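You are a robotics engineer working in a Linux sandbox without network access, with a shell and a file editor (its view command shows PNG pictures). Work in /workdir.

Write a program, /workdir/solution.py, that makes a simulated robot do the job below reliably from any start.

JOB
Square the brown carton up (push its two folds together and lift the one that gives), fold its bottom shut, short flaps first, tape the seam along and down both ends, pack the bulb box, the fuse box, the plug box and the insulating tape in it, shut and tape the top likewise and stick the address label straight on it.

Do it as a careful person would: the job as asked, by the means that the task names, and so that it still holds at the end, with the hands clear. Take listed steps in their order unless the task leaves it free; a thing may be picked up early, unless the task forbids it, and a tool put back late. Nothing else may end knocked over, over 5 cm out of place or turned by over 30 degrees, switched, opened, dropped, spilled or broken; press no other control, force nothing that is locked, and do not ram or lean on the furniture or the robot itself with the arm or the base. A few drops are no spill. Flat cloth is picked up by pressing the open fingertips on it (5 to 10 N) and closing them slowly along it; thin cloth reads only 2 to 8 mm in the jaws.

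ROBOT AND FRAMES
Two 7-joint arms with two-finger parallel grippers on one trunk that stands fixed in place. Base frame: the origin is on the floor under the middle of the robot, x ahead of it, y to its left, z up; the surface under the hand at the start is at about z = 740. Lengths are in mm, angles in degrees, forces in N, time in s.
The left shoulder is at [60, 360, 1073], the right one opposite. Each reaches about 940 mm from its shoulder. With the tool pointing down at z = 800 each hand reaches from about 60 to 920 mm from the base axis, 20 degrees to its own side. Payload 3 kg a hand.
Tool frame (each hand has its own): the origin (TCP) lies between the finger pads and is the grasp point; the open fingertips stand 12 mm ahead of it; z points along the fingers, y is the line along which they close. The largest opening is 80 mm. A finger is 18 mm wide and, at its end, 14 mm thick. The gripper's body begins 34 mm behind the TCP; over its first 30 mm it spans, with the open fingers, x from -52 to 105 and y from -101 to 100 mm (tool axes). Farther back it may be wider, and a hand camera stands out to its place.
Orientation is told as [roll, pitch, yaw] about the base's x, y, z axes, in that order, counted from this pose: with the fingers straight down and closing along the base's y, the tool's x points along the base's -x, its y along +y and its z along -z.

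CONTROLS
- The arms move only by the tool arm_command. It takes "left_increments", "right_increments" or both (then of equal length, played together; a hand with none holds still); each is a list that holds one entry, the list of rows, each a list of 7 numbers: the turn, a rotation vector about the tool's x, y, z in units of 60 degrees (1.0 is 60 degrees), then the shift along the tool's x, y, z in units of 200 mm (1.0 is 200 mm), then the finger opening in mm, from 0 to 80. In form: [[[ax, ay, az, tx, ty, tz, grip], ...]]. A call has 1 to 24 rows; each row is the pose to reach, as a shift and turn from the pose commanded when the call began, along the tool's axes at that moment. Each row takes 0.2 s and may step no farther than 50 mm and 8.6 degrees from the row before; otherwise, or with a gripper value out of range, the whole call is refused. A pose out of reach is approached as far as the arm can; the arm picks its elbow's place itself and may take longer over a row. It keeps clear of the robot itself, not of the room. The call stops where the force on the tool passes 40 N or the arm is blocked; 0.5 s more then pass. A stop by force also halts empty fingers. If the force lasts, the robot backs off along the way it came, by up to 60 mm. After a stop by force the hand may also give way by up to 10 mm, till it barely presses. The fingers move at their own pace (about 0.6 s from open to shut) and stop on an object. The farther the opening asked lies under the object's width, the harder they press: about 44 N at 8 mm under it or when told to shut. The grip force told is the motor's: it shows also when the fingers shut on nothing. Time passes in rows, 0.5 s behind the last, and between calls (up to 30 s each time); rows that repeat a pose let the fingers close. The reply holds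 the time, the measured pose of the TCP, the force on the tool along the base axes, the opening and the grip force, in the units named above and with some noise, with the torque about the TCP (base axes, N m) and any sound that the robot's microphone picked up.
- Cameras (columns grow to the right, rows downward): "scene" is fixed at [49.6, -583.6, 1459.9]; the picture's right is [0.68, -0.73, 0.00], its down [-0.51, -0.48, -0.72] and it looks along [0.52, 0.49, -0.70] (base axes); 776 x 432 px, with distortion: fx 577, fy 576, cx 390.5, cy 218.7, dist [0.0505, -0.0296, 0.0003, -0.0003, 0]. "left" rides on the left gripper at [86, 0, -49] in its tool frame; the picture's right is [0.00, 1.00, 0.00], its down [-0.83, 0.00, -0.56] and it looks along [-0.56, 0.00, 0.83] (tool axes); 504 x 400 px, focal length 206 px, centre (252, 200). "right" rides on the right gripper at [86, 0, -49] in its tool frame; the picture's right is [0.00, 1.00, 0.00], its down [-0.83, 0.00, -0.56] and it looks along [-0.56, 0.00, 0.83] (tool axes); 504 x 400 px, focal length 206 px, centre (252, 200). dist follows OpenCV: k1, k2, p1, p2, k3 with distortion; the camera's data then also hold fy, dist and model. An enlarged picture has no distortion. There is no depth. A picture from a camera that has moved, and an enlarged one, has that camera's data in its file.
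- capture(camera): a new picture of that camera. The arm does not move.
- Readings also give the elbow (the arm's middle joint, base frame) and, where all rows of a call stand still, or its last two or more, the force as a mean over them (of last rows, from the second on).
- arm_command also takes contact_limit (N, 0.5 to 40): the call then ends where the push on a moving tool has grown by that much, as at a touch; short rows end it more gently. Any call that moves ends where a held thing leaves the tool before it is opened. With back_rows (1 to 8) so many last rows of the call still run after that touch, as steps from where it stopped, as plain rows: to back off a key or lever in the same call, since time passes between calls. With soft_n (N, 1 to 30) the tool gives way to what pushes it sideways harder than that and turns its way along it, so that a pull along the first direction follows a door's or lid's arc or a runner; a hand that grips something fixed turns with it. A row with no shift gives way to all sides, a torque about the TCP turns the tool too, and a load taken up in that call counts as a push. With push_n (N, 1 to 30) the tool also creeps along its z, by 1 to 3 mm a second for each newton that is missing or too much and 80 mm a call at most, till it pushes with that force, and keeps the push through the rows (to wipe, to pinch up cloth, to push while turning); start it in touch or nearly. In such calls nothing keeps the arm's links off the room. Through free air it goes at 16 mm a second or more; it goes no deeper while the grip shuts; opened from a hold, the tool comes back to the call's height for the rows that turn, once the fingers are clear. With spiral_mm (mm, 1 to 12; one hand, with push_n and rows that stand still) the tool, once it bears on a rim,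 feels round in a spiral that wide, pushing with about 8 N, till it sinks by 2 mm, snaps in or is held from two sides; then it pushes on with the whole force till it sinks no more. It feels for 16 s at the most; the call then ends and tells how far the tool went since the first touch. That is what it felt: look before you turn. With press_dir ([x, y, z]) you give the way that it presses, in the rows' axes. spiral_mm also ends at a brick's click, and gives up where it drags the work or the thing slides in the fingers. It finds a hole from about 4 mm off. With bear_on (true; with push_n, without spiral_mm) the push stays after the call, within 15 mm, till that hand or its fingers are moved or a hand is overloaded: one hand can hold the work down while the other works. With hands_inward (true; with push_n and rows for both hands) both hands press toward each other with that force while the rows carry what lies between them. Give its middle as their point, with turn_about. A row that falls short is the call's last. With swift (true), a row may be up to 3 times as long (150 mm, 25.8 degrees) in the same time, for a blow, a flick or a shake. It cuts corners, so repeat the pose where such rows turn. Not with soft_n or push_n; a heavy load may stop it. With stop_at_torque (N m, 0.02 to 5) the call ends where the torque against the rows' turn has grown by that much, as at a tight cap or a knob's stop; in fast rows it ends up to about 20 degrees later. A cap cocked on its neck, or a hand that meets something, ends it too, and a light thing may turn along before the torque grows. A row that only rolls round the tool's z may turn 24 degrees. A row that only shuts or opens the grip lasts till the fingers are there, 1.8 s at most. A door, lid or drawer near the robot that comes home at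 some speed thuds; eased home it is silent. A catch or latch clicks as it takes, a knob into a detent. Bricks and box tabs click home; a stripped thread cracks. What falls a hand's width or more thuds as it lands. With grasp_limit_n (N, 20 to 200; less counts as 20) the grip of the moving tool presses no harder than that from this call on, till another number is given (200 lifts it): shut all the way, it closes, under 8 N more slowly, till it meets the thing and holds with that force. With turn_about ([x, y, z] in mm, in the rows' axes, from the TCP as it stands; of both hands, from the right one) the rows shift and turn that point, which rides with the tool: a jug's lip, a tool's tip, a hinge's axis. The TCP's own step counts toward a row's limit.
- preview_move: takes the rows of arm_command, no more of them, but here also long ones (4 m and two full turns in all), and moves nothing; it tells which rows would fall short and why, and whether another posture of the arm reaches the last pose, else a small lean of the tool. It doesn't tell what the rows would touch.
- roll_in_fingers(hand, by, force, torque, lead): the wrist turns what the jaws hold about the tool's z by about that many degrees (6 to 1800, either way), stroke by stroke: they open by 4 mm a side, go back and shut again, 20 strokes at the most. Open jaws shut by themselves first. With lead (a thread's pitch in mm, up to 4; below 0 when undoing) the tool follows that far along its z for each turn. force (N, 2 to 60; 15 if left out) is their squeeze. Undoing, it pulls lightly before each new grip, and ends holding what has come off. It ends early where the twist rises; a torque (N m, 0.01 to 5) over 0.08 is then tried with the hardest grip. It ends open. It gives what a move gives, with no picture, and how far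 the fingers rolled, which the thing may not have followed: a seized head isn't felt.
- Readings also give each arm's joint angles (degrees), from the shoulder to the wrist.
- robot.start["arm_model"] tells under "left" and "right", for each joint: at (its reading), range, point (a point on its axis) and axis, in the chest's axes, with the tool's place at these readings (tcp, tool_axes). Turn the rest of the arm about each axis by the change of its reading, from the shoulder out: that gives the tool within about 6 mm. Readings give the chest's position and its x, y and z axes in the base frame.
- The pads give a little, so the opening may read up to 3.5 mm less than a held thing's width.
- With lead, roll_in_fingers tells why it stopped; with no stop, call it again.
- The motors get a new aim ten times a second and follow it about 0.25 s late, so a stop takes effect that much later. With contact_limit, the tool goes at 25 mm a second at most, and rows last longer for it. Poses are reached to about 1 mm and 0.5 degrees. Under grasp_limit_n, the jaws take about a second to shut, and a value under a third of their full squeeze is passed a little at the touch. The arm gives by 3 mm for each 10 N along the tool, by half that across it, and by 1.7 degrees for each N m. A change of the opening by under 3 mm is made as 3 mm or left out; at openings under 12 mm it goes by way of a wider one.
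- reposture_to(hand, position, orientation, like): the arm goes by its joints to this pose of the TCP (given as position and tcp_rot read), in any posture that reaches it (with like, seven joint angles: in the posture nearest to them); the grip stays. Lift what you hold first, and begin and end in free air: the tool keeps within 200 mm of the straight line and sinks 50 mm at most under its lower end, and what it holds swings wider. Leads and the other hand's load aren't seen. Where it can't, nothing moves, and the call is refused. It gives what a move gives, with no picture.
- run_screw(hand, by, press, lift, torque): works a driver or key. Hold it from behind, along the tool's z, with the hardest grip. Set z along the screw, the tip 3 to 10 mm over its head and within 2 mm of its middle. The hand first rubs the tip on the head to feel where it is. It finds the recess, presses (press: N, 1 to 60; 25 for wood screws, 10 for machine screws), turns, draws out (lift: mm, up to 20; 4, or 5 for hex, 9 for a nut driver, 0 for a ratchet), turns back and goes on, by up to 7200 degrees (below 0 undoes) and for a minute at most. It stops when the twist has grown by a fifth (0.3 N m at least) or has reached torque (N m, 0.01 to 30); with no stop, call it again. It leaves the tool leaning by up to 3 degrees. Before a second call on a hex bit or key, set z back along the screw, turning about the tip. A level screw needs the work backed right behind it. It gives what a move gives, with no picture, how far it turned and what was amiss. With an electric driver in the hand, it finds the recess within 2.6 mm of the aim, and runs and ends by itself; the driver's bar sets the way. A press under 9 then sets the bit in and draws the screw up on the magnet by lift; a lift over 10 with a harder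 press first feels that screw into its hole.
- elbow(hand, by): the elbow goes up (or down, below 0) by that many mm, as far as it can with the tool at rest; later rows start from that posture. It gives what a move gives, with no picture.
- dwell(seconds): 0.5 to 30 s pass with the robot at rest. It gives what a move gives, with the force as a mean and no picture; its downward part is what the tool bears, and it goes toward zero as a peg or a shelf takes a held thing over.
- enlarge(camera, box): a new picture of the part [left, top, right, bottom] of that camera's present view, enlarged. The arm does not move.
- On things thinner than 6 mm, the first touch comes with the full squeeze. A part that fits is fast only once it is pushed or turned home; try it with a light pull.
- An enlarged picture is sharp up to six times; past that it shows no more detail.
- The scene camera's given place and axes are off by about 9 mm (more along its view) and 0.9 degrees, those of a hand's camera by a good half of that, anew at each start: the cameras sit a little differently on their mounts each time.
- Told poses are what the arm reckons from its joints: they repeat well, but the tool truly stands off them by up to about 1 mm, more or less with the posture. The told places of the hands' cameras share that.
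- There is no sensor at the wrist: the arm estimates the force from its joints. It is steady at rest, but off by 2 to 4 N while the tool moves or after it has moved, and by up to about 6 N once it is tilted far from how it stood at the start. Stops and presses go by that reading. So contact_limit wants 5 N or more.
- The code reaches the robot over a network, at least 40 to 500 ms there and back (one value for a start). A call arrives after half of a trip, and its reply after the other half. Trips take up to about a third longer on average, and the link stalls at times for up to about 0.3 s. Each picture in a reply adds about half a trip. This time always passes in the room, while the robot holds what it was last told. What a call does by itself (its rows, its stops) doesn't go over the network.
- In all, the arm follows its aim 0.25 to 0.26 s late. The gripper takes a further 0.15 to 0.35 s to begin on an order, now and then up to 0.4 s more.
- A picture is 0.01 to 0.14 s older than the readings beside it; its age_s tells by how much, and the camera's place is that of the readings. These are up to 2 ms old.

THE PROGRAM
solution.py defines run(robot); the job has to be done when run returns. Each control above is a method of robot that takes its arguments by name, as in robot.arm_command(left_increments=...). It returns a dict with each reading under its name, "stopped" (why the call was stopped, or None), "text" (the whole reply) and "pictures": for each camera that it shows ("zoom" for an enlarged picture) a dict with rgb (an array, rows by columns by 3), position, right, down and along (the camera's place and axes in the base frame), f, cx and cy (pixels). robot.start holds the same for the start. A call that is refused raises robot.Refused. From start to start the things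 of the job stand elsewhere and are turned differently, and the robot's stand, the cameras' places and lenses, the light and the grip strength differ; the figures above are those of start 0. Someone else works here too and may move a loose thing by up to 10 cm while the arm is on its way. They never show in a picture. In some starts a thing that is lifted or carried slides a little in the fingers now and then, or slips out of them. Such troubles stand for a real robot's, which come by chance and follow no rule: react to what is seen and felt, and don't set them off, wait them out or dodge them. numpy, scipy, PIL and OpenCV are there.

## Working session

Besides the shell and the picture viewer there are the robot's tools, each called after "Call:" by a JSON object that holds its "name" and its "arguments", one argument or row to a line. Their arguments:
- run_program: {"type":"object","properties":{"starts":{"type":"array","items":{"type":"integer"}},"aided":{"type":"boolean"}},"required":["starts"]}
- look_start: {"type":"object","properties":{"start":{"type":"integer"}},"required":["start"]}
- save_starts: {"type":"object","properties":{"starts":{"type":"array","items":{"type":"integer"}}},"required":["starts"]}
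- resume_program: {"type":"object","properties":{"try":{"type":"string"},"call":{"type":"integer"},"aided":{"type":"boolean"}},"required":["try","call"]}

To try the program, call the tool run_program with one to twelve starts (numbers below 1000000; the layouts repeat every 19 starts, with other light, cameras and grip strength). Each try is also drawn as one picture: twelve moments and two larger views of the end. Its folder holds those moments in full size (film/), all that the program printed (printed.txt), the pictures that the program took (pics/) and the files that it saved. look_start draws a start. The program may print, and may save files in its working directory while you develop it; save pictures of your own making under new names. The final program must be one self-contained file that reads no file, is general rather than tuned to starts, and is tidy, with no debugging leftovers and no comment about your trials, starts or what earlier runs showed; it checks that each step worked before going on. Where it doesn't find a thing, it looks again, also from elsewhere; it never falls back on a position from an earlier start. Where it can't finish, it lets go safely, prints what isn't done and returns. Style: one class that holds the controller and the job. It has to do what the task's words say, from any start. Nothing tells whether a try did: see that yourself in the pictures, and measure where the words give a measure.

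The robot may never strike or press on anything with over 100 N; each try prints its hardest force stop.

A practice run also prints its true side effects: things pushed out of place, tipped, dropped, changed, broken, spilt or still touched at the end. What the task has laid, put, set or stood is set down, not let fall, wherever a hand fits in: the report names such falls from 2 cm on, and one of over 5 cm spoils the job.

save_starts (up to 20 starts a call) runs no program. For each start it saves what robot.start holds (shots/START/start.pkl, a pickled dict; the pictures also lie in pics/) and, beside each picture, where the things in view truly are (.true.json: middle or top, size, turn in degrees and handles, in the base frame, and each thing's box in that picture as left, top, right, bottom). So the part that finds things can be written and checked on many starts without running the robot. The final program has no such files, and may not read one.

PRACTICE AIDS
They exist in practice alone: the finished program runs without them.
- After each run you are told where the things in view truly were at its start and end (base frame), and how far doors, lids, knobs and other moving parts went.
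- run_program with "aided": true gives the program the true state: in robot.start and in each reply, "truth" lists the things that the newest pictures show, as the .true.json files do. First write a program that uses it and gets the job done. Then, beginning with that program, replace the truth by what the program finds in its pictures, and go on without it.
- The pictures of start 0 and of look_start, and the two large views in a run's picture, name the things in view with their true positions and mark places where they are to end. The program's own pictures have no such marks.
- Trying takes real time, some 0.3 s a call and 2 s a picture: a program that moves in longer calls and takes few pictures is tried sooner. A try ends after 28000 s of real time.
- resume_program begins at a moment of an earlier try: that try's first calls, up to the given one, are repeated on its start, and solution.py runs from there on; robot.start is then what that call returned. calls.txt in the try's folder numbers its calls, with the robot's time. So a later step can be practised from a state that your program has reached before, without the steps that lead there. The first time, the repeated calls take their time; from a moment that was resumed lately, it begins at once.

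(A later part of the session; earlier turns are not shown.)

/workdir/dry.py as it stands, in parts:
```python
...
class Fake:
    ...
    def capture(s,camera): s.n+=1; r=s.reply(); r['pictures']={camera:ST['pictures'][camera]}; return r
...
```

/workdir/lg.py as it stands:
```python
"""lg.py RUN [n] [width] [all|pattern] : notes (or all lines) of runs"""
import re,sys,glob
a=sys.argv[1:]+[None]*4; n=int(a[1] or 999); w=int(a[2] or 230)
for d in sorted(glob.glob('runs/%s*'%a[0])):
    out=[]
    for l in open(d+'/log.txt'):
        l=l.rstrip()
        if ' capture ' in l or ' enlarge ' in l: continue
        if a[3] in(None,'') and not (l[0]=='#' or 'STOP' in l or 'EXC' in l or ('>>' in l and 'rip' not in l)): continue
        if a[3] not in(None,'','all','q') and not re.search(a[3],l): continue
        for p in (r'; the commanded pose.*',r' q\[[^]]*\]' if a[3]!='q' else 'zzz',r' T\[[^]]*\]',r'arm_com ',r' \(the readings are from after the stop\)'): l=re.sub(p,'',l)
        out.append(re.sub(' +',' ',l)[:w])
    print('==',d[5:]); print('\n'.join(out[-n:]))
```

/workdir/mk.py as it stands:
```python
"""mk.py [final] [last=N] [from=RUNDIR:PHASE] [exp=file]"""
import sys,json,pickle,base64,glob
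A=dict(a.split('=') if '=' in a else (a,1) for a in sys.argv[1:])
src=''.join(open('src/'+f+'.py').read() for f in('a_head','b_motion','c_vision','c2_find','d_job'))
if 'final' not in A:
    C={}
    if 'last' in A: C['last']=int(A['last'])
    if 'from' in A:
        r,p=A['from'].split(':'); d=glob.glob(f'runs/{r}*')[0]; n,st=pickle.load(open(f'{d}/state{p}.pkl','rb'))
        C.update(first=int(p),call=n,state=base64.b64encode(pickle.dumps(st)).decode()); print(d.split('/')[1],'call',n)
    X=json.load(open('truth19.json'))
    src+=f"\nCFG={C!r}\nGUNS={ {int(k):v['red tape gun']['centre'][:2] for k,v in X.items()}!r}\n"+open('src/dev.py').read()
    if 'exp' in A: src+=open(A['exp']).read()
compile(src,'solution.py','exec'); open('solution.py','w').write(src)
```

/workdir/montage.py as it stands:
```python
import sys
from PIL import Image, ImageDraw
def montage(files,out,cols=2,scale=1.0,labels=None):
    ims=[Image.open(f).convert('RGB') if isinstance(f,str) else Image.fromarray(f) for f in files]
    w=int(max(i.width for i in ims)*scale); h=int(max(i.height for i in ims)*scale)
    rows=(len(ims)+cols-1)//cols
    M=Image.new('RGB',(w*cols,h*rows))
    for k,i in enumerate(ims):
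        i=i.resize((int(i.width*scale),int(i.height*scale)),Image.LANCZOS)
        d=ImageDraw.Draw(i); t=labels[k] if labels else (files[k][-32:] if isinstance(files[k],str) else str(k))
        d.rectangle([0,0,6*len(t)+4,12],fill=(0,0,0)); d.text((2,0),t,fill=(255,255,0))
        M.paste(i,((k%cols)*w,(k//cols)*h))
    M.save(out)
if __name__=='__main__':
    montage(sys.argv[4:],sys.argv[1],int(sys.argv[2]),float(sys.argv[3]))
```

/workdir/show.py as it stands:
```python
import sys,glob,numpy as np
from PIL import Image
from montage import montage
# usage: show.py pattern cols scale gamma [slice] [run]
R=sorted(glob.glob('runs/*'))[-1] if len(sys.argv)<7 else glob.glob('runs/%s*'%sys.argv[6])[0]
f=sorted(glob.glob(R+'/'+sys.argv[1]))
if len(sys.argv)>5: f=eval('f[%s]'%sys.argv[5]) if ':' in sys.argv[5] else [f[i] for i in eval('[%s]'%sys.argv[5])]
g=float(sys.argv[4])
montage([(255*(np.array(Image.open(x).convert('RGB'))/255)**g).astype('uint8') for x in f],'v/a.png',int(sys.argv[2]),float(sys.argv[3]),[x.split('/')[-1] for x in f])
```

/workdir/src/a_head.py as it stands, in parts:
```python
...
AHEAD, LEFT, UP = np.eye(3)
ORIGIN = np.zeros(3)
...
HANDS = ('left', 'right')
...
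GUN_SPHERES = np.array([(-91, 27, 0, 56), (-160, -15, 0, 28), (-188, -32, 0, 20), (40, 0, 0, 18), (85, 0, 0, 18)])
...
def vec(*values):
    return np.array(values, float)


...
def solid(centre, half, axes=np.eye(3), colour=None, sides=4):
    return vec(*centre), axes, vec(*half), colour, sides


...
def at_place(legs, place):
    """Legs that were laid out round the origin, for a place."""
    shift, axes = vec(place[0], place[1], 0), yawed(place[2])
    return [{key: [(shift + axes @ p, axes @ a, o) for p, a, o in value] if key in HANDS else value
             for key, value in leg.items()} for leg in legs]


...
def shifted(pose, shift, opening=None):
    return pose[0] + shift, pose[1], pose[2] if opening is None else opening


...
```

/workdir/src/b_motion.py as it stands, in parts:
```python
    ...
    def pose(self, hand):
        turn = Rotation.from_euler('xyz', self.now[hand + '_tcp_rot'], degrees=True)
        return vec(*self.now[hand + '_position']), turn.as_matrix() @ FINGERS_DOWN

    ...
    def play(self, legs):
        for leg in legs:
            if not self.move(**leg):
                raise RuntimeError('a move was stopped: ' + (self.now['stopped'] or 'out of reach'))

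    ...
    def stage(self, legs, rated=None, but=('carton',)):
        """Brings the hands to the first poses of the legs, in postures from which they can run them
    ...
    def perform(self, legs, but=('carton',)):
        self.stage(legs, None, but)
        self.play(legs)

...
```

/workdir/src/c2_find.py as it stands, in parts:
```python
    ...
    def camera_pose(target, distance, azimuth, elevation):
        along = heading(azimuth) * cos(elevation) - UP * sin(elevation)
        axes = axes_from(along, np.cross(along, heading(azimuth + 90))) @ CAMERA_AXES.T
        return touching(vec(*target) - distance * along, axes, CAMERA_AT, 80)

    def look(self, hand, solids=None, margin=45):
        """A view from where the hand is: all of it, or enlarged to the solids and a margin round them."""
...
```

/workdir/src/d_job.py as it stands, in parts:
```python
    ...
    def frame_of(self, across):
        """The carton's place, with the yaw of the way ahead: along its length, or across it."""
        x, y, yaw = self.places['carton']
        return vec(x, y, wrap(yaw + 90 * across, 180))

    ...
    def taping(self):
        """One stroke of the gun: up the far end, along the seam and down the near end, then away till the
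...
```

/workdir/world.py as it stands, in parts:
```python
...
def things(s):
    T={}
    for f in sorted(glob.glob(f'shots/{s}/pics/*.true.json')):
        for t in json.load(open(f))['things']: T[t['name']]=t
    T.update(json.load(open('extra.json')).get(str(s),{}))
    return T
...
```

```bash
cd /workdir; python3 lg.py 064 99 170
```

```text
== 064_start1
# PHASE 0 finding the things
# survey layout 1 desk 300.0
# PHASE 1 squaring the carton
# station [435 -279 0] cost 14
# carton lying True [436.7 -278.4 -89.9] moved [1.7 0.7 0.1] err [0 0 0] skew 88.0 [-0 0 0 0] q0.86 W2/178/2 F-/-0/0/0 z742.0 tilt0
# station [436.7 -278.4 0.1] cost 6
# carton lying True [437.4 -362.1 -90.6] moved [0.6 -13.7 -0.7] err [-0.6 0.9 -0.6] skew 3.2 [0 -1 1 1] q0.76 W87/93/87 F-/-0/0/0 z742.0 tilt0
# PHASE 2 standing it up
# station [405 -327 20] cost 8
# carton inverted True [405.5 -324.5 -70.2] moved [0.5 2.6 -0.2] err [-0.5 0.5 -0.2] skew 1.5 [-0 0 -1 0] q0.82 W88/92/88 F0/-0/0/0 z866.0 tilt90
# PHASE 3 folding the bottom
# carton inverted True [404.4 -321.7 -70.4] moved [-1.1 2.7 -0.2] err [-0.1 1.3 -0.4] skew 0.4 [0 88 -1 87] q0.81 W90/90/90 F0/92/0/88 z866.0 tilt90
# station [522 -231 20] cost 9
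# carton inverted True [520.7 -230.9 -159.9] moved [-1.3 0.1 0.1] err [-0.3 0.1 0.1] skew 1.3 [0 93 0 85] q0.86 W89/91/89 F0/92/0/88 z866.0 tilt90
# carton inverted True [521 -229.9 -159.8] moved [0.3 1.1 0.1] err [-0.5 0.1 0.2] skew 2.0 [51 93 52 85] q0.80 W88/92/88 F50/91/52/88 z866.0 tilt90
# PHASE 4 taping the bottom
# near tape gun 3.0447841416435315 [458.6 -605.7 9.3] err [2.7 2.6 -0.7] q0.57
197 repostu t389 STOP stopped (right hand): the force on the tool passed its limit at 54 N
# FAIL RuntimeError('a move was stopped: stopped (right hand): the force on the tool passed its limit at 54 N
== 064_start15
# PHASE 0 finding the things
# survey layout 15 desk 255.0
# PHASE 1 squaring the carton
# station [405 -276.6 10 ] cost 14
# carton lying True [405.6 -276 -80 ] moved [0.6 0.6 -0 ] err [0 0 0] skew 88.0 [0 0 -0 -0] q0.81 W2/178/2 F0/-/0/0 z742.0 tilt0
# station [405.6 -276 10 ] cost 6
# carton lying True [419.7 -352.6 -80.1] moved [1.9 -7.7 -0.1] err [0.7 0.4 -0.1] skew 5.0 [-0 -1 -5 0] q0.81 W85/95/85 F-/-0/0/0 z742.0 tilt0
# PHASE 2 standing it up
# station [375 -324.6 20 ] cost 7
# carton inverted True [376.3 -321.6 -70.2] moved [1.3 3 -0.2] err [1.3 0.9 -0.2] skew 2.1 [2 0 -1 0] q0.74 W88/92/88 F-0/-0/0/0 z866.0 tilt90
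# PHASE 3 folding the bottom
# carton inverted True [376.7 -320.9 -70.2] moved [0.4 0.7 0 ] err [1.2 1.1 -0.2] skew 0.8 [1 87 0 89] q0.76 W90/90/90 F0/90/0/90 z866.0 tilt90
# station [522 -228.6 20 ] cost 9
# carton inverted True [522 -228 -159.9] moved [0 0.5 0.1] err [1 0.5 0.1] skew 0.6 [1 89 -2 86] q0.81 W90/90/90 F0/90/-0/90 z866.0 tilt90
# carton inverted True [522.4 -228.3 -159.7] moved [0.4 -0.3 0.2] err [0.4 0.2 0.3] skew 1.4 [51 90 52 85] q0.75 W89/91/89 F50/90/52/90 z866.0 tilt90
# PHASE 4 taping the bottom
# near tape gun 0.9093909314291085 [468.9 -602.4 10.1] err [2.4 2.8 -0.9] q0.59
191 t399 |r [318 -304 1057] [-152 90 138] F[-3 -1 -5] w22.1 g33 >>heard: snap
# near tape gun 2.9129616512680085 [470.4 -601.1 9.6] err [3.4 3.2 -0.4] q0.60
# carton inverted True [520 -224.9 -159.4] moved [-2.4 3.5 0.3] err [-0 0.1 -0.4] skew 1.4 [89 81 82 84] q0.57 W89/91/89 F90/90/90/90 z866.0 tilt90
# PHASE 5 turning it over
# station [495 -252.6 30 ] cost 10
# carton on end True [494.9 -253.6 209.8] moved [-0.1 -1.1 -0.2] err [0.9 -0.1 89.8] skew -1.2 [-1 1 1 0] q0.76 W89/91/- F1/-/1/0 z853.0 tilt89
# station [520 -228.6 30 ] cost 11
243 t509 |l [376 -217 855] [-55 -35 30] F[2 0 1] w80.1 g0 |r [453 -373 869] [55 -35 30] F[-2 0 -1] w80.1 g0 >>left hand out of reach, approached as far as the arm can: ro
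# FAIL RuntimeError('a move was stopped: out of reach') turn_over:1207/perform:390/play:333
== 064_start2
# PHASE 0 finding the things
# survey layout 2 desk 300.0
# PHASE 1 squaring the carton
# station [551.7 -172.2 37.3] cost 9
# carton lying True [604.1 -238.3 -52.9] moved [10 -10.4 -0.2] err [0.6 -0.8 0.1] skew 3.6 [-3 3 -1 -0] q0.71 W87/93/87 F-/-/0/0 z742.0 tilt0
# PHASE 2 standing it up
# station [405 -186.7 20 ] cost 9
# carton inverted True [406.8 -186.2 -70.2] moved [1.8 0.6 -0.2] err [0.8 0.3 -0.2] skew -0.2 [-1 -0 -0 -0] q0.82 W90/90/90 F0/0/0/0 z866.0 tilt90
# PHASE 3 folding the bottom
# carton inverted True [408.3 -186.4 -70.4] moved [1.5 -0.3 -0.2] err [0.8 0.6 -0.4] skew 0.4 [-1 87 0 92] q0.79 W90/90/90 F0/89/0/91 z866.0 tilt90
# station [522 -210.7 20 ] cost 9
# carton inverted True [524.2 -211.3 -159.7] moved [2.2 -0.5 0.3] err [0.7 -0.8 0.3] skew 1.0 [0 90 -0 87] q0.82 W89/91/89 F0/89/-0/91 z866.0 tilt90
# carton inverted True [525.2 -212.5 -159.6] moved [1 -1.2 0 ] err [0.2 -0.5 0.4] skew 2.3 [51 90 52 87] q0.82 W88/92/88 F50/89/52/91 z866.0 tilt90
# PHASE 4 taping the bottom
# near tape gun 1.2564404582229622 [448.4 -487.9 15 ] err [2.3 2.6 -1 ] q0.62
182 t374 |r [321 -288 1057] [88 90 18] F[1 2 2] w22.1 g39 >>heard: snap
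# near tape gun 0.6241813434497522 [446.8 -487.6 14.4] err [1.3 2 -0.6] q0.59
# carton inverted True [528.1 -208.5 -157.4] moved [3 4 2.3] err [0.1 -0.5 -0.4] skew 2.1 [93 85 82 82] q0.68 W88/92/88 F90/90/90/91 z866.0 tilt90
# PHASE 5 turning it over
# station [540 -258.7 0 ] cost 11
# carton on end True [538.8 -260.8 179.4] moved [-1.2 -2.1 -0.6] err [0.8 -1.8 -89.6] skew -2.3 [-0 2 3 0] q0.56 W88/92/- F1/-/1/0 z853.0 tilt88
# station [595 -162.7 0 ] cost 10
# carton upright True [582.6 -163.8 -1.8] moved [-12.4 -1.1 -1.8] err [0.1 0.7 0.2] skew -2.6 [0 3 1 2] q0.80 W88/92/88 F1/1/1/2 z792.0 tilt90
# PHASE 6 packing
# carton upright True [583.7 -164.3 -1.7] moved [1 -0.5 0.1] err [1.2 -0.3 0.3] skew -2.3 [-50 3 -50 1] q0.83 W88/92/- F-51/1/-52/2 z792.0 tilt90
# near bulb box 1.0369534438445858 [365.5 138.3 -1.1] err [-0.5 -0.7 -0.1] q0.68
266 t541 {'contact_limit': 9} STOP stopped in row 20 (right hand): the force on the tool changed by as much as was asked
# near fuse box 1.295776503274889 [395.4 217.9 35.1] err [1.4 -0.1 0.1] q0.37
# near plug box 4.299967268154867 [492.9 234.7 2 ] err [-2.1 -1.3 -4 ] q0.39
295 t605 {'contact_limit': 9} STOP stopped in row 15 (left hand): the force on the tool changed by as much as was asked
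# FAIL RuntimeError('the plug box does not go down') pack:1519/set_down:1504
== 064_start8
# PHASE 0 finding the things
# survey layout 8 desk 351.0
# PHASE 1 squaring the carton
# station [441 -227.5 10 ] cost 15
# carton lying True [446.7 -227.8 -79.3] moved [5.7 -0.3 0.7] err [0 0 0] skew 88.0 [0 0 0 -0] q0.85 W2/178/2 F0/-/0/0 z742.0 tilt0
# station [446.7 -227.8 10.7] cost 6
# carton lying True [462.4 -303.6 -79.3] moved [2.8 -7 0.1] err [-0.6 -0.6 -0.3] skew 5.5 [-2 0 -2 2] q0.81 W85/95/85 F-/-0/0/0 z742.0 tilt0
# PHASE 2 standing it up
# station [456 -227.5 10 ] cost 8
# carton inverted True [456.4 -225.4 -80.2] moved [0.4 2.1 -0.2] err [0.4 0.1 -0.2] skew 2.3 [-1 -0 -0 0] q0.82 W88/92/88 F0/-0/0/0 z866.0 tilt90
# PHASE 3 folding the bottom
# carton inverted True [457.3 -225.2 -80.2] moved [0.9 0.2 0 ] err [0.3 0.3 -0.2] skew 0.5 [-1 87 -0 90] q0.75 W90/90/90 F0/90/0/90 z866.0 tilt90
# station [513 -251.5 20 ] cost 8
# carton inverted True [514.4 -251.8 -159.6] moved [1.4 -0.3 0.4] err [-0.1 -0.8 0.4] skew 1.3 [0 90 -0 86] q0.80 W89/91/89 F0/90/-0/90 z866.0 tilt90
# carton inverted True [515.2 -252.7 -159.9] moved [0.8 -0.8 -0.3] err [-0.3 -0.7 0.1] skew 2.8 [51 90 52 86] q0.76 W88/92/88 F51/90/52/90 z866.0 tilt90
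# PHASE 4 taping the bottom
# near tape gun 4.104789267799699 [503.2 -558.9 16.5] err [4.1 -0.4 0.5] q0.58
194 repostu t403 STOP stopped (right hand): the force on the tool passed its limit at 51 N
# FAIL RuntimeError('a move was stopped: stopped (right hand): the force on the tool passed its limit at 51 N
```

```bash
cd /workdir; grep -A40 "PHASE 4" runs/064_start1/log.txt | grep -v enlarge | tail -22 | sed 's/ T\[[^]]*\]//g' | cut -c1-220; cat runs/064_start1/calls.txt | tail -3
```

```text
173 arm_com t325   |l [476 -249 1032] [0 -28 -34] F[2 2 0] w79.9 g0 q[68 25 -13 100 -11 30 32] |r [712 -159 1215] [-90 82 -160] F[-1 1 -4] w22.0 g21 q[-12 37 15 71 75 106 80]
174 arm_com t329   |l [476 -249 936] [0 -28 -34] F[2 -2 9] w79.2 g0 q[68 33 -13 103 -13 19 35]
175 arm_com t332   |r [709 -160 1052] [-90 82 -160] F[1 2 -4] w22.0 g21 q[-11 46 14 77 70 103 65]
176 arm_com t335   |r [685 -169 1058] [-90 83 -160] F[4 4 -4] w22.5 g21 q[-12 41 14 85 70 103 61]
177 arm_com t338   |r [685 -169 1101] [-91 82 -161] F[2 2 -1] w22.5 g21 q[-13 38 14 84 71 104 66]
178 arm_com t340   |r [685 -169 1119] [-90 82 -160] F[-3 1 -6] w22.0 g21 q[-13 37 15 84 72 105 68]
179 arm_com t342   |r [609 -197 1128] [90 79 20] F[1 1 -5] w22.0 g21 q[-18 23 15 103 71 107 42]
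180 arm_com t344   |r [607 -198 1124] [90 79 20] F[1 0 -4] w22.0 g21 q[-18 23 15 104 71 107 42]
181 arm_com t346   |r [571 -211 1123] [90 79 20] F[-1 2 -5] w22.0 g21 q[-20 17 14 111 70 108 39]
182 arm_com t348   |l [476 -248 953] [0 -28 -34] F[2 2 1] w79.9 g0 q[68 31 -13 102 -12 22 35]
183 arm_com t351   |l [471 -92 992] [0 -28 -60] F[0 0 0] w79.9 g0 q[33 8 15 131 14 14 -25]
184 arm_com t356   |r [358 -289 1094] [90 49 20] F[1 2 -3] w22.0 g21 q[-28 -9 5 146 55 118 -8]
185 arm_com t358   |r [305 -309 1076] [90 40 20] F[0 1 -4] w22.0 g21 q[-30 -12 1 153 48 119 -22]
186 arm_com t361   |l [578 -211 983] [0 -28 -80] F[0 2 0] w79.9 g0 q[32 35 17 90 12 32 -44]
187 arm_com t364   |l [577 -211 930] [0 -28 -80] F[-1 0 -2] w79.9 g0 q[32 40 17 91 12 27 -46]
188 arm_com t367   |r [268 -322 1078] [90 40 20] F[0 3 -3] w22.0 g21 q[-33 -17 -2 157 42 121 -24]
189 arm_com t370   |r [295 -312 1058] [90 40 20] F[-3 2 -4] w22.0 g21 q[-30 -11 0 155 46 117 -25]
190 arm_com t373   |r [296 -312 1015] [90 40 20] F[-1 1 3] w22.0 g21 q[-30 -4 0 155 44 112 -31]
191 arm_com t378   |r [316 -305 1057] [149 90 79] F[-1 2 -3] w22.0 g21 q[-31 -8 3 152 48 116 26]
192 arm_com t380   |r [321 -304 1212] [112 90 42] F[1 3 -5] w22.0 g21 q[-33 -25 2 145 58 133 46]
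193 arm_com t382   |l [578 -211 1063] [0 -28 -80] F[2 0 -2] w79.9 g0 q[32 30 17 86 10 41 -41]
194 repostu t384   |l [619 283 1153] [6 -9 -42] F[1 2 -1] w79.9 g0 q[10 -6 -2 117 0 58 -34]
195 386.4 s reposture_to
196 387.6 s reposture_to
197 388.6 s reposture_to
```

View /workdir/runs/064_start1/film.png

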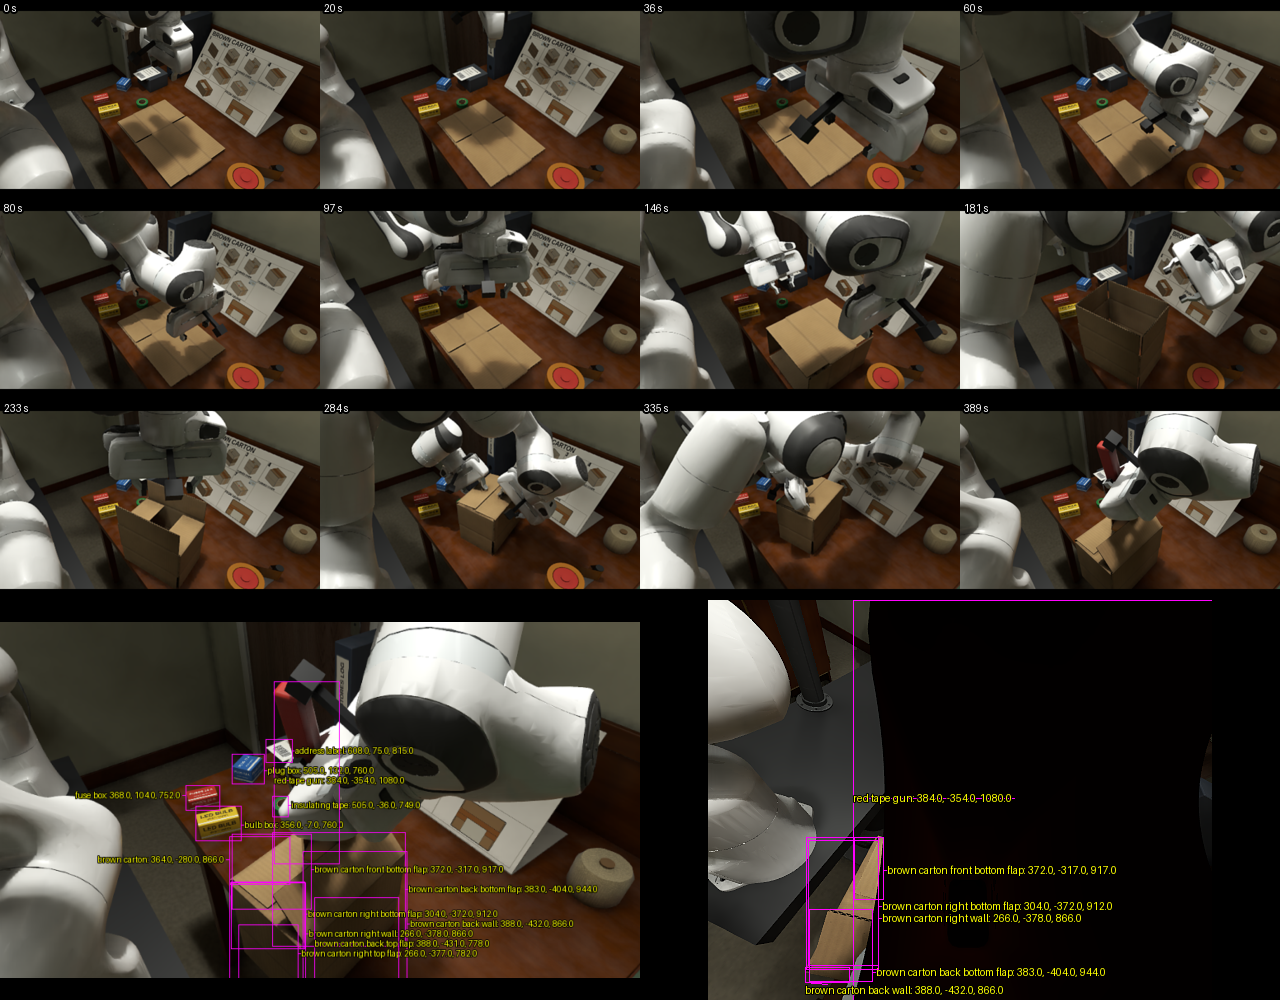

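```bash
cd /workdir; for s in 2 8 15 1; do echo == $s; grep -A48 "PHASE 4" runs/064_start$s/log.txt | grep -v -e enlarge -e repostu | sed 's/ q\[[^]]*\]//g; s/arm_com//; s/|l [^|]*//; s/  */ /g' | grep '|r' | sed -n '3,20p' | cut -c1-140; done
```

```text
== 2
152 t301 |r [449 -488 768] [0 0 15] F[0 0 2] T[-0.01 -0.03 0.18] w60.2 g0
153 t304 {'grasp_limit_n': 200} |r [449 -488 768] [0 0 15] F[2 0 2] T[-0.4 0.06 0.07] w22.1 g39
154 t307 |r [448 -488 1029] [0 0 15] F[1 1 -3] T[-0.54 0.28 0.08] w22.1 g39
164 t323 |r [716 -141 1214] [-89 82 -158] F[2 5 2] T[-0.86 -0.3 0.49] w22.1 g39
166 t330 |r [713 -143 1053] [-89 82 -158] F[2 3 2] T[-0.56 -0.34 0.61] w22.1 g39
167 t332 |r [690 -152 1057] [-88 84 -158] F[7 6 2] T[-0.18 -1.31 0.19] w22.1 g39 >>heard: rip
168 t335 |r [689 -152 1101] [-88 84 -157] F[4 6 1] T[-0.16 -1.36 0.07] w22.1 g39 >>heard: rip
169 t338 |r [690 -152 1119] [-89 82 -158] F[2 4 1] T[-0.48 -0.35 0.43] w22.1 g39
170 t340 |r [613 -180 1127] [89 79 19] F[3 3 2] T[-0.56 -0.35 0.42] w22.1 g39 >>heard: rip
171 t342 |r [611 -180 1127] [89 79 20] F[3 4 12] T[-0.76 -0.45 0.76] w22.1 g39
172 t344 |r [576 -193 1127] [90 78 20] F[3 3 14] T[-0.61 -0.55 0.5] w22.1 g39 >>heard: rip
175 t353 |r [363 -273 1095] [90 47 20] F[5 3 10] T[-0.12 -1.02 0.79] w21.8 g39 >>heard: rip, rip, rip, rip
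176 t356 |r [310 -293 1076] [90 38 20] F[2 3 9] T[-0.39 -1.2 0.29] w21.8 g39 >>heard: rip
179 t363 |r [272 -306 1077] [90 40 20] F[2 3 2] T[-0.71 0.0 0.58] w22.1 g39
180 t366 |r [298 -296 1058] [90 41 20] F[-5 2 3] T[-1.13 0.47 0.09] w22.1 g38 >>heard: rip
181 t369 |r [299 -296 1014] [90 41 20] F[-3 1 4] T[-1.06 0.51 0.47] w22.1 g39 >>heard: rip
182 t374 |r [321 -288 1057] [88 90 18] F[1 2 2] T[-0.62 -0.34 0.39] w22.1 g39 >>heard: snap
183 t376 |r [325 -286 1212] [57 90 -13] F[2 2 3] T[-0.62 -0.35 0.29] w22.1 g39
== 8
159 t316 |r [503 -559 769] [0 0 16] F[0 -2 3] T[0.22 0.03 -0.01] w60.0 g0
160 t319 {'grasp_limit_n': 200} |r [503 -559 769] [0 0 16] F[0 -2 3] T[0.3 0.03 -0.05] w21.9 g21
161 t322 |r [503 -558 1029] [0 1 16] F[2 -2 -5] T[0.11 0.58 -0.11] w21.9 g21
170 t337 |r [706 -182 1215] [-89 82 -160] F[0 -3 -4] T[-0.1 0.23 -0.06] w21.9 g22
172 t344 |r [703 -184 1053] [-90 82 -160] F[0 -2 -4] T[-0.13 0.28 -0.06] w21.9 g21
173 t347 |r [680 -193 1058] [-91 83 -162] F[3 0 -3] T[0.17 -0.23 -0.37] w22.4 g22
174 t350 |r [679 -193 1102] [-92 82 -162] F[2 0 -2] T[0.07 0.09 -0.12] w22.4 g21
175 t352 |r [680 -192 1120] [-90 82 -160] F[0 -2 -6] T[-0.03 0.51 -0.23] w21.9 g21
176 t354 |r [603 -220 1129] [90 79 20] F[0 -3 -4] T[-0.23 0.45 -0.13] w21.9 g21
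177 t356 |r [602 -221 1124] [91 79 20] F[0 -2 -4] T[-0.3 0.46 0.01] w21.9 g21
178 t358 |r [566 -234 1124] [91 79 20] F[-1 -2 -4] T[-0.32 0.39 -0.15] w21.9 g21
181 t369 |r [352 -312 1094] [90 49 20] F[0 -1 -5] T[-0.1 0.55 0.01] w21.9 g21
182 t371 |r [298 -332 1075] [90 40 20] F[1 -2 -1] T[-0.12 0.26 0.2] w21.9 g21
185 t380 |r [262 -345 1078] [90 40 20] F[1 0 -2] T[-0.38 0.46 0.17] w21.9 g21
186 t383 |r [289 -335 1059] [90 40 20] F[-1 -1 -4] T[-0.31 0.51 -0.08] w21.9 g21
187 t386 |r [290 -335 1014] [90 40 20] F[-1 -1 0] T[-0.13 0.28 0.17] w21.9 g21
188 t391 |r [309 -327 1058] [168 89 99] F[-1 -1 0] T[0.41 0.54 0.12] w21.9 g21
189 t393 |r [314 -326 1213] [46 90 -24] F[0 0 -4] T[-0.21 0.31 0.04] w21.9 g21
== 15
162 t326 |r [469 -602 769] [0 0 10] F[-1 -1 1] T[0.19 0.1 -0.01] w60.1 g0
163 t328 {'grasp_limit_n': 200} |r [468 -602 769] [0 0 10] F[-1 0 4] T[-0.13 0.36 -0.06] w22.1 g32
164 t331 |r [469 -603 1029] [0 1 10] F[-1 0 -3] T[-0.09 0.24 -0.07] w22.1 g33
173 t346 |r [713 -158 1215] [-88 82 -157] F[-1 -1 -5] T[-0.15 0.01 -0.26] w22.1 g33
175 t353 |r [710 -159 1053] [-90 82 -160] F[-2 0 -4] T[-0.11 0.13 -0.21] w22.1 g33
176 t356 |r [687 -168 1057] [-90 84 -160] F[5 3 -4] T[0.2 -0.69 -0.1] w22.1 g33 >>heard: rip
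177 t359 |r [687 -168 1101] [-88 83 -158] F[2 1 -7] T[0.2 -0.68 -0.36] w22.4 g33 >>heard: rip
178 t361 |r [687 -168 1119] [-90 82 -159] F[-1 0 -6] T[0.07 0.09 -0.32] w22.1 g33
179 t363 |r [610 -196 1128] [89 79 20] F[0 1 -4] T[-0.09 0.24 -0.14] w22.1 g33 >>heard: rip
180 t365 |r [608 -196 1127] [89 79 19] F[1 0 5] T[-0.05 0.16 -0.1] w22.1 g33
181 t368 |r [572 -210 1127] [90 78 20] F[1 2 7] T[-0.13 -0.03 -0.11] w22.1 g33 >>heard: rip
184 t377 |r [359 -289 1095] [90 48 20] F[0 -1 5] T[0.11 -0.64 -0.15] w21.8 g33 >>heard: rip, rip, rip, rip
185 t380 |r [306 -308 1077] [90 39 20] F[-3 0 4] T[0.07 -0.49 -0.36] w21.8 g33 >>heard: rip
188 t388 |r [270 -322 1077] [90 40 20] F[0 0 -4] T[-0.15 0.27 -0.17] w22.1 g33
189 t391 |r [296 -312 1059] [90 42 20] F[-6 -2 -4] T[-0.55 1.02 -0.22] w22.6 g33 >>heard: rip
190 t394 |r [296 -312 1014] [90 41 20] F[-5 -2 -4] T[-0.51 1.05 -0.22] w22.9 g33 >>heard: rip
191 t399 |r [318 -304 1057] [-152 90 138] F[-3 -1 -5] T[-0.12 0.0 -0.49] w22.1 g33 >>heard: snap
192 t401 |r [322 -302 1212] [-145 90 146] F[-1 0 -6] T[-0.05 0.18 -0.24] w22.1 g33
== 1
162 t304 |r [459 -605 769] [0 0 9] F[-2 1 0] T[-0.09 -0.33 0.04] w60.1 g0
163 t307 {'grasp_limit_n': 200} |r [458 -605 768] [0 0 9] F[-5 3 8] T[-0.35 -0.05 -0.03] w22.0 g21
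164 t310 |r [458 -606 1029] [0 1 9] F[0 -1 -7] T[0.03 0.1 0.0] w22.0 g21
173 t325 |r [712 -159 1215] [-90 82 -160] F[-1 1 -4] T[-0.24 0.1 0.04] w22.0 g21
175 t332 |r [709 -160 1052] [-90 82 -160] F[1 2 -4] T[-0.26 0.02 0.17] w22.0 g21
176 t335 |r [685 -169 1058] [-90 83 -160] F[4 4 -4] T[0.08 -0.56 -0.07] w22.5 g21
177 t338 |r [685 -169 1101] [-91 82 -161] F[2 2 -1] T[-0.2 -0.23 -0.14] w22.5 g21
178 t340 |r [685 -169 1119] [-90 82 -160] F[-3 1 -6] T[-0.08 0.05 -0.36] w22.0 g21
179 t342 |r [609 -197 1128] [90 79 20] F[1 1 -5] T[-0.17 0.17 0.22] w22.0 g21
180 t344 |r [607 -198 1124] [90 79 20] F[1 0 -4] T[-0.22 0.14 0.13] w22.0 g21
181 t346 |r [571 -211 1123] [90 79 20] F[-1 2 -5] T[-0.15 0.27 -0.05] w22.0 g21
184 t356 |r [358 -289 1094] [90 49 20] F[1 2 -3] T[-0.04 0.24 0.12] w22.0 g21
185 t358 |r [305 -309 1076] [90 40 20] F[0 1 -4] T[-0.32 0.31 0.01] w22.0 g21
188 t367 |r [268 -322 1078] [90 40 20] F[0 3 -3] T[-0.37 0.28 0.19] w22.0 g21
189 t370 |r [295 -312 1058] [90 40 20] F[-3 2 -4] T[-0.45 0.2 -0.11] w22.0 g21
190 t373 |r [296 -312 1015] [90 40 20] F[-1 1 3] T[-0.31 -0.06 0.22] w22.0 g21
191 t378 |r [316 -305 1057] [149 90 79] F[-1 2 -3] T[-0.21 0.02 -0.16] w22.0 g21
192 t380 |r [321 -304 1212] [112 90 42] F[1 3 -5] T[-0.22 0.15 0.25] w22.0 g21
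```

```bash
cd /workdir; cat > x2.py <<'E'
class Exp(Dev):
    def gun_true(s, tag, cam='scene'):
        s.L.capture(camera=cam); t = s.L.truth['red tape gun']; p, a = s.pose('right')
        s.log(tag, 'fresh', t['n'] == s.L.n, 'centre in tool', (vec(*t['centre']) - p) @ a, 'yaw', t['yaw'], 'tilt', t['tilt'], {k: v for k, v in t.items() if k not in ('name', 'centre', 'yaw', 'tilt', 'n')})
    def run(s):
        s.aim = {h: (*s.pose(h), 0 if h == 'right' else 80) for h in HANDS}
        s.gun_true('held')
        s.play([{'right': [shifted(s.aim['right'], 60 * UP)], 'step': 10}]); s.gun_true('60')
        s.play([{'right': [shifted(s.aim['right'], 200 * UP)], 'step': 25}]); s.gun_true('260'); s.L.capture(camera='right')
        del s.things['tape gun']; s.loads['right'] = GUN_SPHERES
        legs = at_place(s.taping(), s.frame_of(False))
        s.stage(legs); s.gun_true('staged'); s.gun_true('staged', 'left')
        p = s.aim['right'][0] - 90 * UP
        s.play([{'left': [shifted(s.aim['left'], vec(0, 100, 100))]}])
        s.perform([{'left': [s.camera_pose(p, 330, -70, 20)], 'right': [s.aim['right']]}]); s.gun_true('staged', 'left')
        s.look('left', [solid(p, ORIGIN)], 150)
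E
python3 mk.py from=064_start1:4 exp=x2.py; sed -n '160,165p' runs/064_start1/calls.txt
```

```text
064_start1 call 155
160 300.9 s enlarge
161 302.5 s arm_command
162 304.1 s arm_command
163 306.8 s arm_command
164 309.7 s arm_command
165 312.6 s reposture_to
```

Call:
{"name": "resume_program", "arguments": {
  "try": "064_start1",
  "call": 163,
  "aided": true
}}

```text
start 1: the program ran to its end; ended at 332 s after 23 calls; force stops 0; side effects: tape gun is still touched; picture: runs/065_start1/film.png
truly, at the start (base frame, mm): brown carton middle [483.0, -180.0, 742.0], turned -90.0 degrees; bulb box middle [356.0, -7.0, 760.0], turned -16.0 degrees; brown carton inside top [438.0, -180.0, 818.0], turned -90.0 degrees; fuse box middle [368.0, 104.0, 752.0], turned -15.0 degrees; plug box middle [505.0, 132.0, 760.0], turned 32.0 degrees; insulating tape middle [505.0, -36.0, 749.0], turned -77.0 degrees; address label middle [608.0, 75.0, 815.0], turned -90.0 degrees; label feeder middle [634.0, 75.0, 777.0], turned -90.0 degrees; brown carton back wall middle [483.0, -330.0, 751.0], turned to 178.0 degrees (shut 90.0, open 0.0); brown carton back bottom flap middle [394.0, -330.0, 751.0], turned to 0.0 degrees (shut 90.0, open 0.0); brown carton left wall middle [483.0, -145.0, 748.0], turned to 2.0 degrees (shut 90.0, open 0.0); brown carton right wall middle [483.0, -365.0, 744.0], turned to 2.0 degrees (shut 90.0, open 0.0); brown carton front bottom flap middle [394.0, -180.0, 742.0], turned to 0.0 degrees (shut 90.0, open 0.0); brown carton back top flap middle [572.0, -330.0, 751.0], turned to 0.0 degrees (shut 90.0, open 0.0); brown carton left bottom flap middle [398.0, -145.0, 748.0], turned to 0.0 degrees (shut 90.0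, open 0.0); brown carton right bottom flap middle [398.0, -365.0, 744.0], turned to -0.0 degrees (shut 90.0, open 0.0)
truly, at the end (base frame, mm): brown carton middle [497.0, -157.0, 866.0], turned -160.0 degrees; bulb box middle [356.0, -7.0, 760.0], turned -16.0 degrees; brown carton inside top [523.0, -229.0, 911.0], turned -160.0 degrees; fuse box middle [368.0, 104.0, 752.0], turned -15.0 degrees; plug box middle [505.0, 132.0, 760.0], turned 32.0 degrees; insulating tape middle [505.0, -36.0, 749.0], turned -77.0 degrees; address label middle [608.0, 75.0, 815.0], turned -90.0 degrees; red tape gun middle [714.0, -135.0, 1164.0], turned 128.0 degrees; brown carton left bottom flap middle [590.0, -204.0, 914.0], turned to 88.4 degrees (shut 90.0, open 0.0); brown carton front bottom flap middle [507.0, -185.0, 941.0], turned to 50.4 degrees (shut 90.0, open 0.0); brown carton back bottom flap middle [535.0, -275.0, 941.0], turned to 51.9 degrees (shut 90.0, open 0.0); brown carton left wall middle [626.0, -192.0, 866.0], turned to 88.2 degrees (shut 90.0, open 0.0); brown carton right bottom flap middle [452.0, -257.0, 912.0], turned to 91.4 degrees (shut 90.0, open 0.0); brown carton back wall middle [546.0, -303.0, 866.0], turned to 91.8 degrees (shut 90.0, open 0.0); box file middle [863.0, 65.0, 890.0], turned -88.0 degrees; carton leaflet middle [847.0, -255.0, 873.0], turned -90.0 degrees
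truly, parts that move: brown carton back wall turns from 90 (shut) to 0 (open) degrees: 178 at the start, 45.7 to 178 on the way, 91.8 at the end; brown carton back bottom flap turns from 90 (shut) to 0 (open) degrees: 0 at the start, -0.8 to 88.5 on the way, 51.9 at the end; brown carton left wall turns from 90 (shut) to 0 (open) degrees: 2 at the start, 2 to 134.3 on the way, 88.2 at the end; brown carton right wall turns from 90 (shut) to 0 (open) degrees: 2 at the start, 2 to 134.3 on the way, 88.2 at the end; brown carton front bottom flap turns from 90 (shut) to 0 (open) degrees: 0 at the start, 0 to 86.1 on the way, 50.4 at the end; brown carton back top flap turns from 90 (shut) to 0 (open) degrees: 0 at the start, 0 to 0.7 on the way, 0.7 at the end; brown carton left bottom flap turns from 90 (shut) to 0 (open) degrees: 0 at the start, 0 to 145.6 on the way, 88.4 at the end; brown carton right bottom flap turns from 90 (shut) to 0 (open) degrees: -0 at the start, -0 to 150.7 on the way, 91.4 at the end
```

```bash
cd /workdir; python3 lg.py 065 99 220; python3 show.py 'pics/*.png' 3 0.85 0.7 ':' 065; ls runs/065*/pics/*.png | xargs -n1 basename | tr '\n' ' '
```

```text
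== 065_start1
# held fresh True centre in tool [-52.3 18 -0.6] yaw 9.0 tilt 0 {'size': [307.0, 125.0, 58.0], 'foot_top_z': [740.0, 798.0], 'handles': [[417.0, -611.0, 769.0]]}
# 60 fresh True centre in tool [-50 18.8 15.3] yaw 9.0 tilt 18 {'size': [307.0, 125.0, 58.0], 'foot_top_z': [738.0, 886.0], 'handles': [[419.0, -611.0, 840.0]]}
# 260 fresh True centre in tool [-49.2 18.3 22.3] yaw 9.0 tilt 25 {'size': [307.0, 125.0, 58.0], 'foot_top_z': [916.0, 1096.0], 'handles': [[422.0, -611.0, 1045.0]]}
# staged fresh True centre in tool [-48.4 17.1 23.5] yaw 127.0 tilt 114 {'size': [307.0, 125.0, 58.0], 'foot_top_z': [1006.0, 1324.0], 'handles': [[722.0, -172.0, 1252.0]]}
# staged fresh True centre in tool [-48.3 17.6 22.2] yaw 127.0 tilt 114 {'size': [307.0, 125.0, 58.0], 'foot_top_z': [1005.0, 1324.0], 'handles': [[722.0, -172.0, 1252.0]]}
# staged fresh True centre in tool [-48.8 17.8 22.5] yaw 128.0 tilt 114 {'size': [307.0, 125.0, 58.0], 'foot_top_z': [1005.0, 1323.0], 'handles': [[722.0, -172.0, 1251.0]]}
194_scene.png 196_scene.png 198_scene.png 199_right.png 208_scene.png 209_left.png 215_left.png 216_zoom.png 
```

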